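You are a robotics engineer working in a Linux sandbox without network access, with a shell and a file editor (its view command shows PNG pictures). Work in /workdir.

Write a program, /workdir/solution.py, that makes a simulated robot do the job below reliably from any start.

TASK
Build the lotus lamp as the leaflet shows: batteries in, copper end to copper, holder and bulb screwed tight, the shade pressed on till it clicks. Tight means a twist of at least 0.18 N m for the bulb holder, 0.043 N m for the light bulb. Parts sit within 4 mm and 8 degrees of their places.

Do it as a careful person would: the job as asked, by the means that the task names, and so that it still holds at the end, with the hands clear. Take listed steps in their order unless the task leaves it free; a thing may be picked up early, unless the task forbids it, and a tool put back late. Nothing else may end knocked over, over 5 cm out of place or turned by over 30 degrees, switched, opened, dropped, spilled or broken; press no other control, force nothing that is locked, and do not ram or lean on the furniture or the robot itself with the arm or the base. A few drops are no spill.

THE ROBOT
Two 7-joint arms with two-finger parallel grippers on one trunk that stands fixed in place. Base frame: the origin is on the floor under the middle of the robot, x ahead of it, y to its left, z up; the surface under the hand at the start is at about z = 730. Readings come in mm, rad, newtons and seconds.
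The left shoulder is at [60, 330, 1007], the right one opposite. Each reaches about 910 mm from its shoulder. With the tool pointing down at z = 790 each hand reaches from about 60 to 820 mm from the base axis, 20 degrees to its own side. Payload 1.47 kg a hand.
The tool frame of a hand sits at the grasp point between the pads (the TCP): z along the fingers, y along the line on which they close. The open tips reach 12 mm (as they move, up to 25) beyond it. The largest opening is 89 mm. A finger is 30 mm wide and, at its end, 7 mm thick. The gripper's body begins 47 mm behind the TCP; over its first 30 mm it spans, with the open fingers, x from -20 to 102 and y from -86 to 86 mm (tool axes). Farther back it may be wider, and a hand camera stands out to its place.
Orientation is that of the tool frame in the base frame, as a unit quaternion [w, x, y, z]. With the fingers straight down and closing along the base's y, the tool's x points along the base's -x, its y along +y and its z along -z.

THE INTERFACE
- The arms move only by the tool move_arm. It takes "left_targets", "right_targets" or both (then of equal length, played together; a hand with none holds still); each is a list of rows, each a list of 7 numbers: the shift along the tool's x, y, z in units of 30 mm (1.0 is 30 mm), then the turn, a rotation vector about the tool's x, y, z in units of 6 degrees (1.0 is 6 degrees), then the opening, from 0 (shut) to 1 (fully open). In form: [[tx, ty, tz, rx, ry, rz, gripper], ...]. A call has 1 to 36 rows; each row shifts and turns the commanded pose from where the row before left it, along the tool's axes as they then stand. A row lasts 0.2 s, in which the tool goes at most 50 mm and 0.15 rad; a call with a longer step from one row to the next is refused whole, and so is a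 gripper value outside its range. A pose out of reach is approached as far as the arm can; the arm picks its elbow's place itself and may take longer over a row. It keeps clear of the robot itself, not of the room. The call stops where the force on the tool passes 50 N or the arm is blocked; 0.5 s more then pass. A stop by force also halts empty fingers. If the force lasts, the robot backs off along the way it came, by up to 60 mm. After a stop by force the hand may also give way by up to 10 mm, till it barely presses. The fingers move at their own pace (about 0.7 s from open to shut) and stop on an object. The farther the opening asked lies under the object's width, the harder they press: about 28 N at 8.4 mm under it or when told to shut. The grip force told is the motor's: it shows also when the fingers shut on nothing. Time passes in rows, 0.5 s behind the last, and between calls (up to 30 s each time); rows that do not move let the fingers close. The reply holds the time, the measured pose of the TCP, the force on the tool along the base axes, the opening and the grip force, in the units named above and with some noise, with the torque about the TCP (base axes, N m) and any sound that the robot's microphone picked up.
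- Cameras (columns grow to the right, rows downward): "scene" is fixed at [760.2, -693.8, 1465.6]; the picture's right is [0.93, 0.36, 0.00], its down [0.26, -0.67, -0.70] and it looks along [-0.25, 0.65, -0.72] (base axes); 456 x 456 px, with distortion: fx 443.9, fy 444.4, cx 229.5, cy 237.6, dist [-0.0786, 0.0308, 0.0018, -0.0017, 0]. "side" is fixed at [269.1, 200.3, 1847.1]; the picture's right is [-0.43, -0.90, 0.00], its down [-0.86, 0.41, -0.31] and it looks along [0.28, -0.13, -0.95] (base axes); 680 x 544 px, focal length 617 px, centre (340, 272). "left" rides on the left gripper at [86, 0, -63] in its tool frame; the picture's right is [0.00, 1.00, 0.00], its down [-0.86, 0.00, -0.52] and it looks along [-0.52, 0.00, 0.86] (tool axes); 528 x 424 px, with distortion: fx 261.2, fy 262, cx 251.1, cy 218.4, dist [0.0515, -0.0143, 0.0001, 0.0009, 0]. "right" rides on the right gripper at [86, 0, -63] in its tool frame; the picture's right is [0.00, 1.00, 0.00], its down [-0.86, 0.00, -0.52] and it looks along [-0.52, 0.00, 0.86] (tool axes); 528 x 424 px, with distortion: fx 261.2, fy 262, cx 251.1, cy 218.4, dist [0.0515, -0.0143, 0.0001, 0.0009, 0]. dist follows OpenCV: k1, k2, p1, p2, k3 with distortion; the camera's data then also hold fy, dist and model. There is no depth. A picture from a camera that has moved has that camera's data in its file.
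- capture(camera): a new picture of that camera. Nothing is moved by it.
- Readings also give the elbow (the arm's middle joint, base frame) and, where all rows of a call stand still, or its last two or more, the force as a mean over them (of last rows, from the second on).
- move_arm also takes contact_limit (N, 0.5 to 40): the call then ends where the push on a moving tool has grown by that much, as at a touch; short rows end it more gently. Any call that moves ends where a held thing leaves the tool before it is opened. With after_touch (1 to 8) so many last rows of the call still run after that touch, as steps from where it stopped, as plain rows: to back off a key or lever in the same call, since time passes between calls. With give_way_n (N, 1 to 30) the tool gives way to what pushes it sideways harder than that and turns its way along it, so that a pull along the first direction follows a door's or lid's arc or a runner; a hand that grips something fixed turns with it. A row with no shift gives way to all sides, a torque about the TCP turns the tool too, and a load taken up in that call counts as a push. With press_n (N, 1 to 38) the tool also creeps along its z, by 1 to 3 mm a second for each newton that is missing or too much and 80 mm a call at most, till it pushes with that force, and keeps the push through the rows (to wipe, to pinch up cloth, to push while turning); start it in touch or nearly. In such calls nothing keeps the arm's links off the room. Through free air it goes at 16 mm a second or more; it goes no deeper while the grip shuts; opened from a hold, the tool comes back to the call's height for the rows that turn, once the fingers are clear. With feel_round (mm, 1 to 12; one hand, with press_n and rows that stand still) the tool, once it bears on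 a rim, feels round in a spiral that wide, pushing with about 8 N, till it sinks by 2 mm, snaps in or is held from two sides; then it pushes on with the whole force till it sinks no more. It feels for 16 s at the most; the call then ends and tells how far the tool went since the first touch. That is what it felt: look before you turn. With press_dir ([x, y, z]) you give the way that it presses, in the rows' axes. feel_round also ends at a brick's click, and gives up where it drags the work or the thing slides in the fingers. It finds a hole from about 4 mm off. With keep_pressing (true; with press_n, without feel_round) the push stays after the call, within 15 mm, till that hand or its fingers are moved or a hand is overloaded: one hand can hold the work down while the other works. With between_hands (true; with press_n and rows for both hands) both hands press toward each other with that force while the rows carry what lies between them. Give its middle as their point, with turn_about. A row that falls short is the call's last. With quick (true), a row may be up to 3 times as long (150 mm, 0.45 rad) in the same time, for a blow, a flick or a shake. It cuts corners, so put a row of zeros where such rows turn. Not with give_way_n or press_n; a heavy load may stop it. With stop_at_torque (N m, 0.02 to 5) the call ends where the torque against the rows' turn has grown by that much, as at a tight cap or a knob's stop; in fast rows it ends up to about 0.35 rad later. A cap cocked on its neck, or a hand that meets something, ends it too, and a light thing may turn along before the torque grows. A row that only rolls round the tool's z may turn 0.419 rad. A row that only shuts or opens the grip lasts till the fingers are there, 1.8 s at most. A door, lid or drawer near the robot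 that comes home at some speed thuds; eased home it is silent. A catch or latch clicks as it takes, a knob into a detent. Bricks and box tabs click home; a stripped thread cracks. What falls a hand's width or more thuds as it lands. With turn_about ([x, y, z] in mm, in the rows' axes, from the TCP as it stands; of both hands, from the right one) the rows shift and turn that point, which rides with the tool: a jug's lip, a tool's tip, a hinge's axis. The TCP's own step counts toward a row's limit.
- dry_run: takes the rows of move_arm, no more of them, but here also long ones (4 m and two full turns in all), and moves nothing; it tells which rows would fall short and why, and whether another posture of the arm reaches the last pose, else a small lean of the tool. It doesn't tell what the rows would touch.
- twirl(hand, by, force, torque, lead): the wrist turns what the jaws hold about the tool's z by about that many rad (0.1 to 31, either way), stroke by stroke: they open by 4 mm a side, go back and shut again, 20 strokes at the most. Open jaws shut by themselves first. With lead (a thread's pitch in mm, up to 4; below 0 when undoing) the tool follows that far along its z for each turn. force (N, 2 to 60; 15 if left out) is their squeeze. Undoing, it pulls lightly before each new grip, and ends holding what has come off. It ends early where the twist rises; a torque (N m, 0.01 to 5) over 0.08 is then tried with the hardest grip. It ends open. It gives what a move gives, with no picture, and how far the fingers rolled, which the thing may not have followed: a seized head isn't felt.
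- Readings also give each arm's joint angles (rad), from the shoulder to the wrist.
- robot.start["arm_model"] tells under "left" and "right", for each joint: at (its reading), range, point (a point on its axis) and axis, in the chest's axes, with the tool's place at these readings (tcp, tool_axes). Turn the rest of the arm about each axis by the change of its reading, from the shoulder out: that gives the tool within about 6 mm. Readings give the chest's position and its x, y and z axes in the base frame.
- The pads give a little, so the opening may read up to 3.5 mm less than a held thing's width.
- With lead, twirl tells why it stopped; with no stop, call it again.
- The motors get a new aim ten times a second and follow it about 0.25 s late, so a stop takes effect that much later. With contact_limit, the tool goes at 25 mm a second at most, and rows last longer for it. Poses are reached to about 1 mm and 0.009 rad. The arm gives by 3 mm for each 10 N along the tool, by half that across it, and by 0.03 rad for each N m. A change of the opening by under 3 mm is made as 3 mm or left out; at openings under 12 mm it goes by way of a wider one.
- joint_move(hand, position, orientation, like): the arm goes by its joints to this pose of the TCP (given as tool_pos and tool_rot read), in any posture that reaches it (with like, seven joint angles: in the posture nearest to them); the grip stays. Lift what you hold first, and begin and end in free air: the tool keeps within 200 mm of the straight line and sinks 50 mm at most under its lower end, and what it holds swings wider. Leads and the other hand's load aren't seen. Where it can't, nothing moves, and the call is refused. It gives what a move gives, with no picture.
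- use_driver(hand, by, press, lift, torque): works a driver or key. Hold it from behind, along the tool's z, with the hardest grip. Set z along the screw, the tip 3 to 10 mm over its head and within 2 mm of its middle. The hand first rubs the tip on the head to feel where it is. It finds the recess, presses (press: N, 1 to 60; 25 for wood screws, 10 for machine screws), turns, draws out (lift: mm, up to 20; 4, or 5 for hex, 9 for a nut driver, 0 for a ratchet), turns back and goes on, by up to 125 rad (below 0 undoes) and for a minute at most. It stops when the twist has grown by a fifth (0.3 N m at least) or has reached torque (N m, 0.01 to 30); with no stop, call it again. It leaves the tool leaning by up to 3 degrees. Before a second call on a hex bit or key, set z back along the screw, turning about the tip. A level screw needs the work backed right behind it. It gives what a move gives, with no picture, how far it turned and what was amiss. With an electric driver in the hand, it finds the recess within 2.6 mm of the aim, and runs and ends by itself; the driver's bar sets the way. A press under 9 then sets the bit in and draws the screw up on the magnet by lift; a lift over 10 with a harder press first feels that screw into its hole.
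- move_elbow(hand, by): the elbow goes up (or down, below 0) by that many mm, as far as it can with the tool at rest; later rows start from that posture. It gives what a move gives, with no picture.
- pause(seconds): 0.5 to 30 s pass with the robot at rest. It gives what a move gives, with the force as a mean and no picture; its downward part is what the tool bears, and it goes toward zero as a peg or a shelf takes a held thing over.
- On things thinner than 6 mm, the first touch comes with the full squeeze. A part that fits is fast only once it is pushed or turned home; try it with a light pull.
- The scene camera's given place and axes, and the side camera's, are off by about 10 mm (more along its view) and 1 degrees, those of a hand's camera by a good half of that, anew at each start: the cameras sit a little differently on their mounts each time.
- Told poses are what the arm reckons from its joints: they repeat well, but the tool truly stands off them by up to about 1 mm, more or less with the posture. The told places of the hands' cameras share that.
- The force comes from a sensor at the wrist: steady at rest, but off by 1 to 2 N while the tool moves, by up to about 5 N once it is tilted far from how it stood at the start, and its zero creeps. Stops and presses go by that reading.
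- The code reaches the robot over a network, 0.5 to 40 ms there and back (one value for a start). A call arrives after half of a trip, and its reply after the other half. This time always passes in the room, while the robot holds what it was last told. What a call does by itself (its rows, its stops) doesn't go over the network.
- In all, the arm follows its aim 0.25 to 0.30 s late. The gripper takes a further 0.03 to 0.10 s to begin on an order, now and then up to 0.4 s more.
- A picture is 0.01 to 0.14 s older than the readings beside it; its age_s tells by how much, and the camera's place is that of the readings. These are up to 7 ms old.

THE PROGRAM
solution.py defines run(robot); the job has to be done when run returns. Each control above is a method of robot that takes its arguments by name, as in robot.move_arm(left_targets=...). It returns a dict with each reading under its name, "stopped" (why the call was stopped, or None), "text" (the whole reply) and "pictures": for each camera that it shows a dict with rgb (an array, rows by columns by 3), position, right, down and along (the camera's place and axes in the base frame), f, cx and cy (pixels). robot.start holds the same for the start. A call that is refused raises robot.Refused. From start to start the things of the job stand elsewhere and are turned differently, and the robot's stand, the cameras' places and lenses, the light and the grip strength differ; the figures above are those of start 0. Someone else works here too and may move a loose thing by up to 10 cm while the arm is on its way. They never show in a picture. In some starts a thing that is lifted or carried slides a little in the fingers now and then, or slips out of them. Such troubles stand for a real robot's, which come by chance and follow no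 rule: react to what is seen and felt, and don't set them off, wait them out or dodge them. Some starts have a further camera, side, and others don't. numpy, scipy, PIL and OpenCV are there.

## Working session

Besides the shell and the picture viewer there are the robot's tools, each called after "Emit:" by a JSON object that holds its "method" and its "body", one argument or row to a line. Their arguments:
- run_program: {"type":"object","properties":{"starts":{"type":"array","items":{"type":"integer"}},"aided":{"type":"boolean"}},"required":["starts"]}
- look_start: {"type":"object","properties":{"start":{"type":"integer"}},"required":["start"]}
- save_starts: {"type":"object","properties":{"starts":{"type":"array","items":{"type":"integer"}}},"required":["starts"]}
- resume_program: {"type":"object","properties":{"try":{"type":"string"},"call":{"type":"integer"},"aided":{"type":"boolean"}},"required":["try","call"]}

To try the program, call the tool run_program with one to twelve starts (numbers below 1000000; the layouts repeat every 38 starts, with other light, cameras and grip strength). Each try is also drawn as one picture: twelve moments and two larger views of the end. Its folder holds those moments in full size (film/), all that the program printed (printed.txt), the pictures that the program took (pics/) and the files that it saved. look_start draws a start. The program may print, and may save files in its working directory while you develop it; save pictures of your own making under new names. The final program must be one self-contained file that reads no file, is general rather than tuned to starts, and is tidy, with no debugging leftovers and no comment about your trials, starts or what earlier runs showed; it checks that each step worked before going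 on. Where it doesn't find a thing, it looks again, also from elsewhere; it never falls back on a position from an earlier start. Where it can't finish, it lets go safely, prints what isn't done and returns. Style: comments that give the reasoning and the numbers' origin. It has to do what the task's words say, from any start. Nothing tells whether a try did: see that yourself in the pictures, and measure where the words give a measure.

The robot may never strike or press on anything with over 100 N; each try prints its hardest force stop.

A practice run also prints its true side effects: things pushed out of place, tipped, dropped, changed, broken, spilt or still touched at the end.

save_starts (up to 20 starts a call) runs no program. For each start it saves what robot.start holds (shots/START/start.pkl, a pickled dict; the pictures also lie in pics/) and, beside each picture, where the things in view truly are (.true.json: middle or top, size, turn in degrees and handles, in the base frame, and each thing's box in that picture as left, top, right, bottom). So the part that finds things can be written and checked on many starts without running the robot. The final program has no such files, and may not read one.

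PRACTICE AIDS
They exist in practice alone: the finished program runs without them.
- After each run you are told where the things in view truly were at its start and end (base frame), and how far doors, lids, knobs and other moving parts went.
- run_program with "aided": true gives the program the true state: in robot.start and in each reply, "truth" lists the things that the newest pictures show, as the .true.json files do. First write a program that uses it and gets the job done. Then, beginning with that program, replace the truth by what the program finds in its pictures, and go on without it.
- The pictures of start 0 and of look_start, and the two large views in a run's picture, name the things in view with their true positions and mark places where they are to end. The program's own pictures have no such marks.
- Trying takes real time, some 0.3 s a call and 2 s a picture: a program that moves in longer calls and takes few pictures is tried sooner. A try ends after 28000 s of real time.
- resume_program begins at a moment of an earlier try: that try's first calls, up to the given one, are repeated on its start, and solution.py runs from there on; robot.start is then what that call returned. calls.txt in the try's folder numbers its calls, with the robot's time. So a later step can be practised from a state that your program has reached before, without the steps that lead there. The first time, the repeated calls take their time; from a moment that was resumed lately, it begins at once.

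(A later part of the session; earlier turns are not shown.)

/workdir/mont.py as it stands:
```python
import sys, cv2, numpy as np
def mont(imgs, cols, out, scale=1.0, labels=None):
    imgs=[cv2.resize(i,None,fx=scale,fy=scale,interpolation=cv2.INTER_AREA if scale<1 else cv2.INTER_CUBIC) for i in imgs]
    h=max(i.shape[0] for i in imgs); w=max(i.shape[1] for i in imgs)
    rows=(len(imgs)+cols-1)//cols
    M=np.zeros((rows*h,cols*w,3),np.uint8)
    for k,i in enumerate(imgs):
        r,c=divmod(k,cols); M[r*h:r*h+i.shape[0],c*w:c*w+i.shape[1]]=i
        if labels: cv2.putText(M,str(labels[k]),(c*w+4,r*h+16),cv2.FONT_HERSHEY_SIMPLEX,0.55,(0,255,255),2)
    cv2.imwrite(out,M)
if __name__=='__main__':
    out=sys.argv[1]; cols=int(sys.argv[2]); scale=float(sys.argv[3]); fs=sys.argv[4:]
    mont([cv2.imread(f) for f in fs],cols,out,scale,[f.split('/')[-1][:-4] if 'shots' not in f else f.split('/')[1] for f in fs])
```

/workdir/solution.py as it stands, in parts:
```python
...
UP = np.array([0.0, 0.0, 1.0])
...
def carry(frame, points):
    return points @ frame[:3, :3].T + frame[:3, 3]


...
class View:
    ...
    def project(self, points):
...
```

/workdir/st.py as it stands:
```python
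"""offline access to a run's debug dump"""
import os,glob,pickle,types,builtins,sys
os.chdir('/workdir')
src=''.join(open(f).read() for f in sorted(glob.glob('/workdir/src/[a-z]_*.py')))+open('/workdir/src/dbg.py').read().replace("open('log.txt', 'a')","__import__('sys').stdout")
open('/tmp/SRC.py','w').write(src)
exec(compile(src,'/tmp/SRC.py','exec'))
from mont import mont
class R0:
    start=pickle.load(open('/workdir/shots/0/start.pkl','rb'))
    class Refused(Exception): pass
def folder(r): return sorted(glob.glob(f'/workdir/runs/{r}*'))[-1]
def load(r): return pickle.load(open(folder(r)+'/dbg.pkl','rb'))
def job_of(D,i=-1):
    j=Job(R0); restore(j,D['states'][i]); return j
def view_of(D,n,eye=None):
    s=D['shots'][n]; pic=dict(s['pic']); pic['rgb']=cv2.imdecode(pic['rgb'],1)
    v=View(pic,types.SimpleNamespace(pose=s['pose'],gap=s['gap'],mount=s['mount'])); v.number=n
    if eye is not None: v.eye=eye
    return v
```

View /workdir/v1.png

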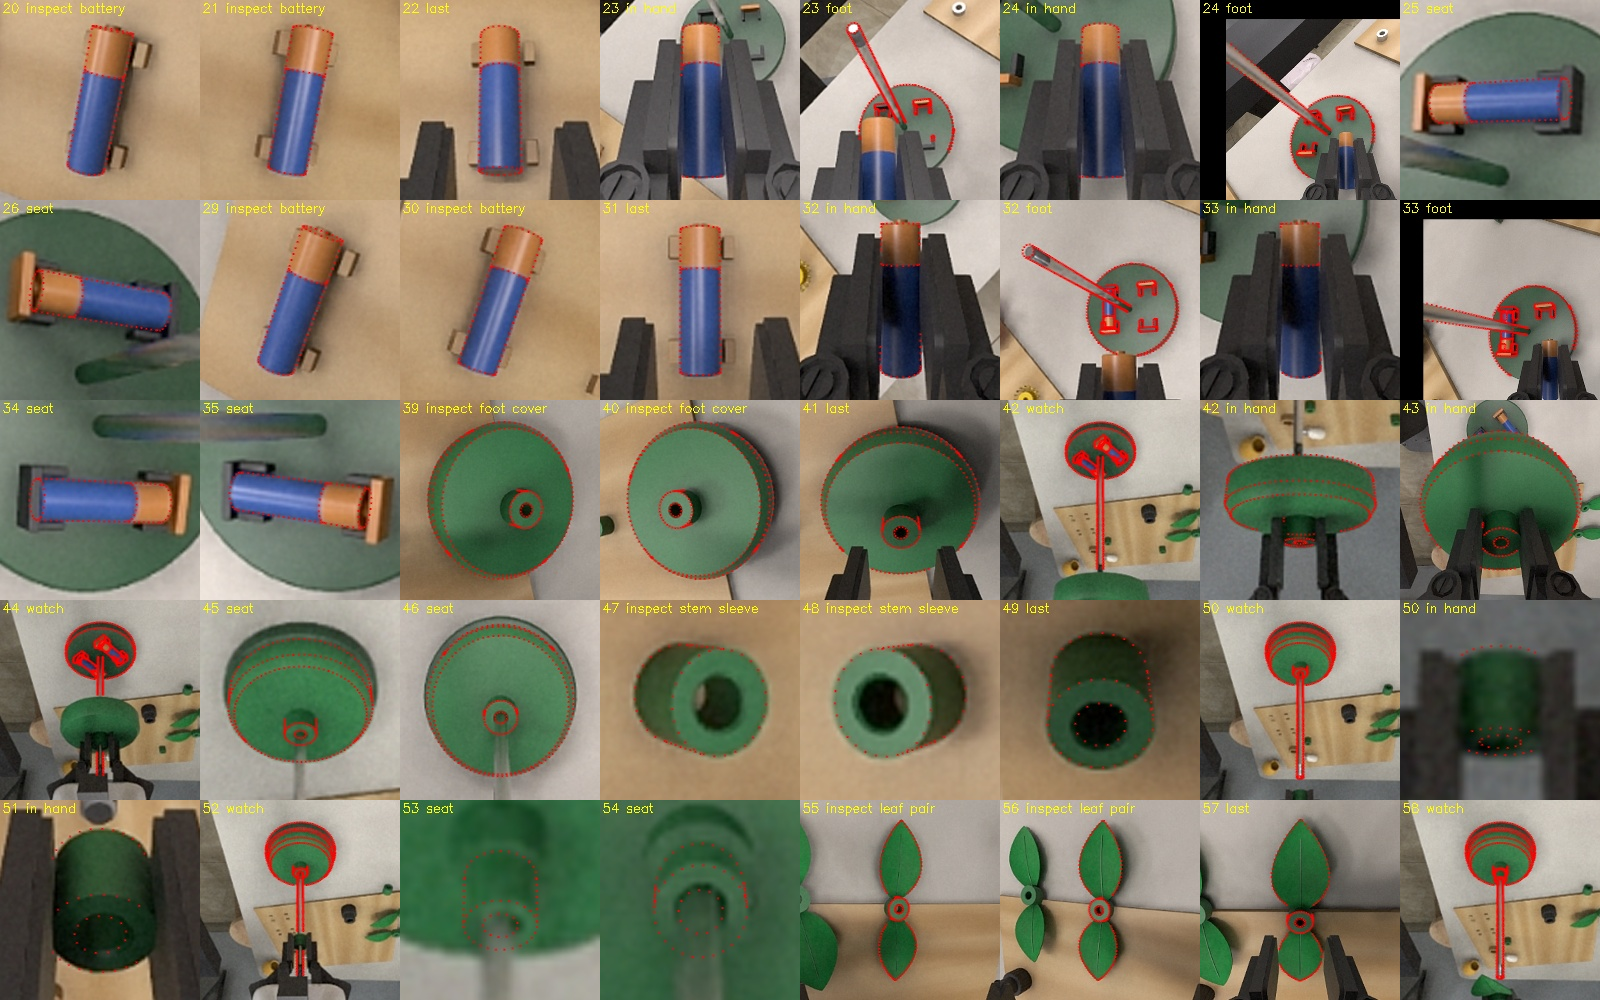

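View /workdir/v2.png

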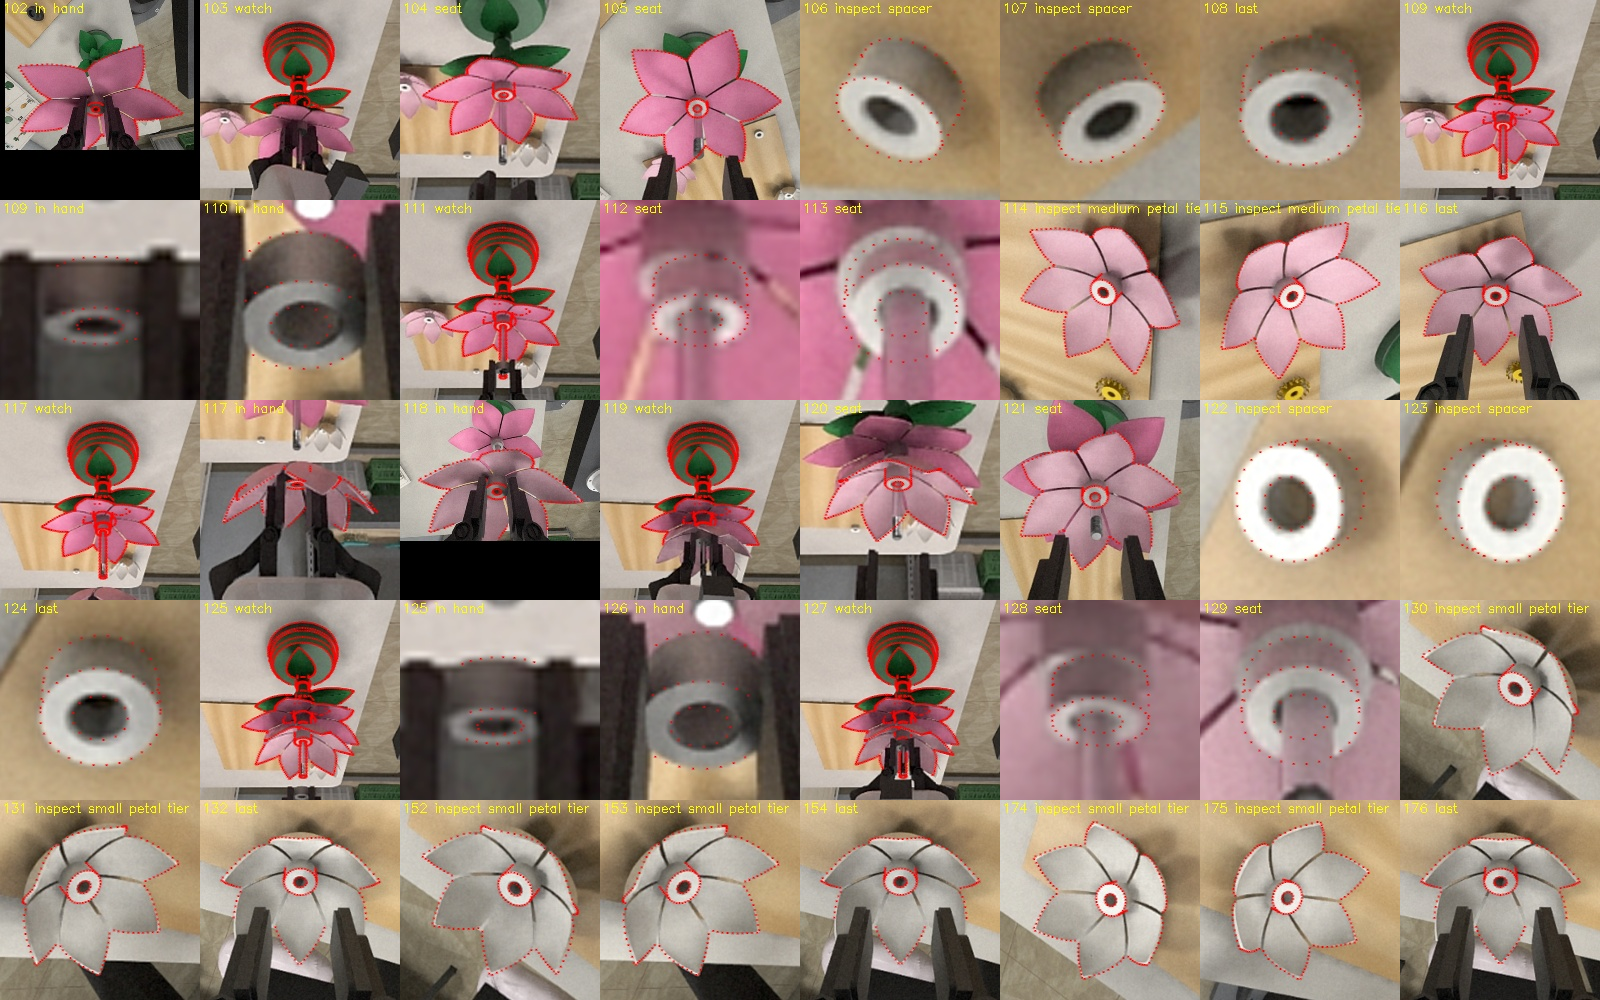

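```bash
cd /workdir && grep -n -i "small" runs/0{12,13,14,15,16,17,18,19,24,25,26}_start0/solution.py | cut -c1-260 | head -20; python - <<'EOF'
from st import *
D=load('031')
ims=[]
for lab,fr,vs in D['fits']:
    if 'small' in lab or (lab=='last' and vs[0][0]>130):
        for n,eye in vs:
            v=view_of(D,n); c=carry(fr,UP*20); uv=v.project(c); h=62*v.focal[0]/((c-v.eye)@v.axes[:,2]); S=250/h
            M=np.array([[S,0,250-S*uv[0]],[0,S,250-S*uv[1]]]); ims.append(cv2.warpAffine(v.rgb[...,::-1].copy(),M,(500,500),flags=cv2.INTER_CUBIC))
mont(ims[:3]+ims[6:9],3,'v.png')
EOF
```

```text
runs/012_start0/solution.py:112:    stack('left','small petal tier',(368,474),744,0,-20,22,736,30)
runs/014_start0/solution.py:129:    stack('left','small petal tier',(368,474),748,0,-20,736,30)
```

View /workdir/v.png

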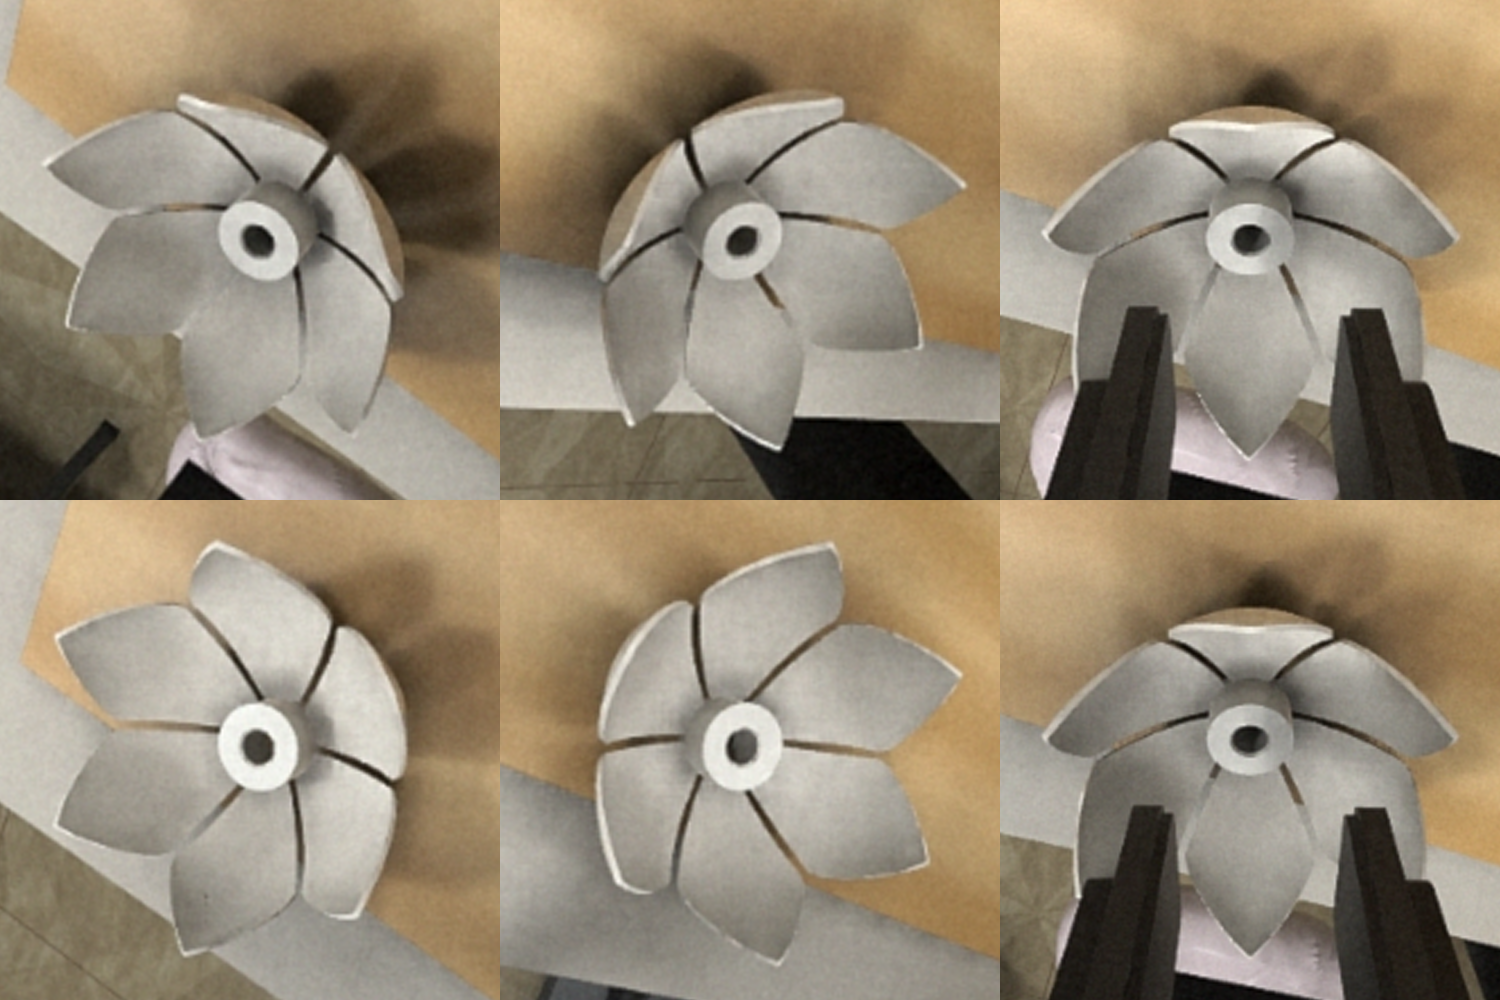

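```bash
cd /workdir && sed -n 85,135p runs/014_start0/solution.py | cut -c1-220; grep -n -A12 -i "small" runs/014_start0/log.txt | cut -c1-200 | head -40
```

```text
def run(robot):
    b=Bot(robot)
    b.go('left',[400,330,1060]); b.go('left',[400,330,1060],tool(0),still=2)
    b.go('right',[400,-250,1030],tool(0),still=2)
    F=np.array([555,79,0.])
    def where(name,c):
        T=[np.array(t['centre'][:2]) for t in robot.capture(camera='side')['truth'] if t['name']==name and np.hypot(*(np.array(t['centre'][:2])-c))<15]
        return T[0] if T else np.array(c,float)
    def thread(h,p,R,depth):
        b.go(h,p+EZ*25,R,still=2); b.go(h,p+EZ*4,still=2)
        r=b.go(h,p-EZ*15,step=4,contact_limit=9)
        if r['stopped']:
            b.go(h,still=2,press_n=8,feel_round=3,press_dir=list(R.T@-EZ))
        else: b.go(h,p-EZ*depth,step=10,contact_limit=6)
    def stack(h,name,c,tip,psi,psi2,bottom,open_,off=(0,0)):
        print('==',name)
        c=where(name,c)+off; F[:2]=where('lamp foot',F[:2])
        p=np.array([*c,tip+25.]); R=tool(psi)
        b.go(h,[*c,900],R,g=open_/89); b.go(h,p+EZ*30,still=2); b.go(h,p,step=5,contact_limit=4); b.go(h,g=0,still=1)
        q=b.pose(h)[0]; dz=q[2]-bottom
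        b.go(h,[*c,850])
        z=958+dz
        b.go(h,[*(0.6*np.array(c)+0.4*SH[h][:2]+[100,0]),z+25])
        thread(h,F+EZ*z,tool(psi2),z-916)
        b.go(h,g=open_/89,still=3); b.truth(name)
        b.go(h,F+EZ*(z+25),still=1)
        b.go(h,[400,SH[h][1]*.8,z+25],tool(0),still=1)
    stack('right','foot cover',(619,-357),764,0,40,736,40)
    stack('right','stem sleeve',(601,-263),738,0,40,736,30)
    stack('right','leaf pair',(667,-179),739,12,-6,736,34)
    stack('right','stem sleeve',(452,-219),738,0,40,736,30)
    stack('right','leaf pair',(657,-90),739,23,84,736,34)
    h='right'; print('== lying'); p=np.array([606,-17,757.])
    b.go(h,p+EZ*60-[60,60,0],tool(-87),g=30/89); b.go(h,p+EZ*30,still=2); b.cap(h); b.go(h,p,step=5,contact_limit=4); b.go(h,g=0,still=1)
    dz=b.pose(h)[0][2]-739
    b.go(h,p+EZ*30); b.go(h,[500,-120,900]); b.go(h,[480,-100,1020],tool(0)); b.cap(h); R=tool(40,90); b.go(h,[490,0,1020],R)
    F[:2]=where('lamp foot',F[:2])
    thread(h,F+EZ*966-dirv(40)*dz,R,70); b.cap(h); b.go(h,g=30/89,still=3); b.truth('stem sleeve')
    b.go(h,b.pose(h)[0]-dirv(40)*50); b.go(h,[470,-20,1030],still=1); b.go(h,[400,-250,1030],tool(0),still=1)
    stack('left','calyx',(466,348),743,0,-20,736,36,(3.5,-.4))
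    stack('left','large petal tier',(658,482),745,0,-20,736,30)
    stack('left','spacer',(508,541),737.5,0,-20,736,30)
    stack('left','medium petal tier',(593,257),746,0,-20,736,30)
    stack('left','spacer',(377,260),737.5,0,-20,736,30)
    stack('left','small petal tier',(368,474),748,0,-20,736,30)
    stack('left','stamen crown',(460,267),738,0,-20,736,52)
    h='right'
    for c in ((537,-83),(460,-303),(345,-365)):
        b.camto(h,[*c,900],tool(0,31),g=1,still=2); b.cap(h); b.seen(h)
    b.go(h,[400,-250,1030],tool(0),still=1)
    b.save()
172:== small petal tier
173-l [368.1 473.8 899.6] e [ 0.1 -0.2 -0.4] 0.26 F [-0.1, -0.2, 0.2] T [0.01, -0.04, 0.01] gap 30.0 0.1 j7 -0.02 t 275.6 
174-l [368.2 473.9 803. ] e [ 0.2 -0.1  0. ] 0.26 F [-0.1, -0.2, 0.0] T [0.03, -0.03, 0.01] gap 30.0 0.1 j7 -0.11 t 277.2 
175-l [368.5 473.3 774.1] e [ 0.5 -0.7  1.1] 0.32 F [-0.3, -0.2, -0.1] T [0.03, -0.07, 0.01] gap 30.0 0.1 j7 -0.31 t 279.4 ["stopped in row 7 (left hand): the force on the tool changed by as much as w
176-l [368.5 473.3 774.1] e [ 0.5 -0.7 -0. ] 0.32 F [-0.2, -0.1, 0.0] T [0.01, -0.05, 0.01] gap 21.4 28.2 j7 -0.31 t 280.6 
177-l [368.9 473.2 849.5] e [ 0.9 -0.8 -0.5] 0.32 F [-0.2, -0.2, -0.2] T [0.03, -0.04, 0.01] gap 21.4 27.7 j7 -0.05 t 282.6 
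178-l [ 346.1  416.7 1020.8] e [ 1.3  0.3 -0.3] 0.26 F [-0.1, -0.2, -0.4] T [0.03, -0.04, 0.01] gap 21.4 28.0 j7 0.11 t 285.0 
179-l [ 558.    79.2 1020.8] e [ 2.   0.2 -0.3] 0.25 F [-0.3, -0.3, -0.1] T [0.04, -0.05, 0.01] gap 21.4 27.8 j7 0.03 t 287.7 
180-l [557.4  78.8 999.7] e [ 1.4 -0.2 -0.4] 0.25 F [-0.3, -0.1, -0.2] T [0.01, -0.05, 0.01] gap 21.4 28.6 j7 0.03 t 288.9 
181-l [558.3  79.1 996.4] e [ 2.3  0.1 15.3] 0.22 F [-0.3, -0.2, 0.2] T [0.03, -0.07, 0.0] gap 21.4 27.4 j7 0.03 t 290.3 ["stopped in row 5 (left hand): the force on the tool changed by as much as was
182-l [555.3  78.3 957.7] e [ -1.1  -0.6 -38.7] 0.50 F [-0.6, 0.0, 1.2] T [0.04, -0.05, 0.0] gap 21.4 28.1 j7 0.02 t 295.3 ['the left tool went since the first touch: [-1.7, -0.8, -38.1]', 'stopped in
183-l [555.3  78.2 957.5] e [ 0.  -0.1 -0.2] 0.39 F [-0.2, -0.2, 0.2] T [0.02, -0.05, 0.01] gap 29.7 0.0 j7 0.03 t 296.7 
184:      TRUE small petal tier [([555.0, 79.0, 941.0], -56.0, 0)]
185-l [ 556.1   79.1 1021.1] e [0.1 0.1 0. ] 0.39 F [-0.1, 0.0, 0.0] T [0.01, -0.03, 0.01] gap 29.7 0.0 j7 0.04 t 297.9 
186-l [ 400.7  264.2 1020. ] e [ 0.7  0.2 -1.1] 0.49 F [-0.1, -0.1, 0.2] T [0.01, -0.04, 0.01] gap 29.7 0.0 j7 0.40 t 300.0 
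187-== stamen crown
188-l [460.2 267.1 899.2] e [ 0.2  0.1 -0.8] 0.49 F [0.1, -0.2, 0.3] T [0.02, -0.01, 0.01] gap 51.5 0.1 j7 0.24 t 302.0 
189-l [460.5 267.  792.3] e [ 0.5  0.  -0.7] 0.49 F [-0.2, -0.3, 0.1] T [0.04, -0.04, 0.0] gap 51.5 0.1 j7 0.05 t 303.6 
190-l [460.9 266.9 762.6] e [ 0.9 -0.1 -0.4] 0.26 F [-0.7, 0.0, 0.3] T [-0.01, -0.12, -0.01] gap 51.5 0.1 j7 -0.03 t 305.3 
191-l [461.  267.2 762.5] e [ 1.   0.2 -0.5] 0.26 F [-0.3, -0.1, 0.0] T [0.01, -0.05, 0.0] gap 42.2 27.8 j7 -0.03 t 307.1 
192-l [460.8 267.6 849.6] e [ 0.8  0.6 -0.4] 0.26 F [-0.4, -0.3, 0.0] T [0.03, -0.06, 0.01] gap 42.2 28.3 j7 0.18 t 308.1 
193-l [ 400.4  291.9 1009.2] e [ 0.4 -0.3 -0.3] 0.20 F [-0.1, -0.3, -0.1] T [0.04, -0.04, 0.01] gap 42.2 27.7 j7 0.35 t 309.6 
194-l [ 556.4   78.7 1009.1] e [ 0.4 -0.3 -0.4] 0.25 F [-0.2, -0.1, -0.1] T [0.01, -0.05, 0.01] gap 42.2 27.4 j7 0.03 t 311.8 
195-l [556.4  78.8 987.8] e [ 0.4 -0.2 -0.7] 0.27 F [-0.1, -0.2, 0.1] T [0.02, -0.04, 0.01] gap 42.2 27.8 j7 0.03 t 312.9 
196-l [556.5  78.5 969.3] e [ 0.5 -0.5 -0.2] 0.32 F [-0.1, -0.2, 0.0] T [-0.01, -0.03, 0.01] gap 42.2 27.8 j7 0.03 t 314.5 
```

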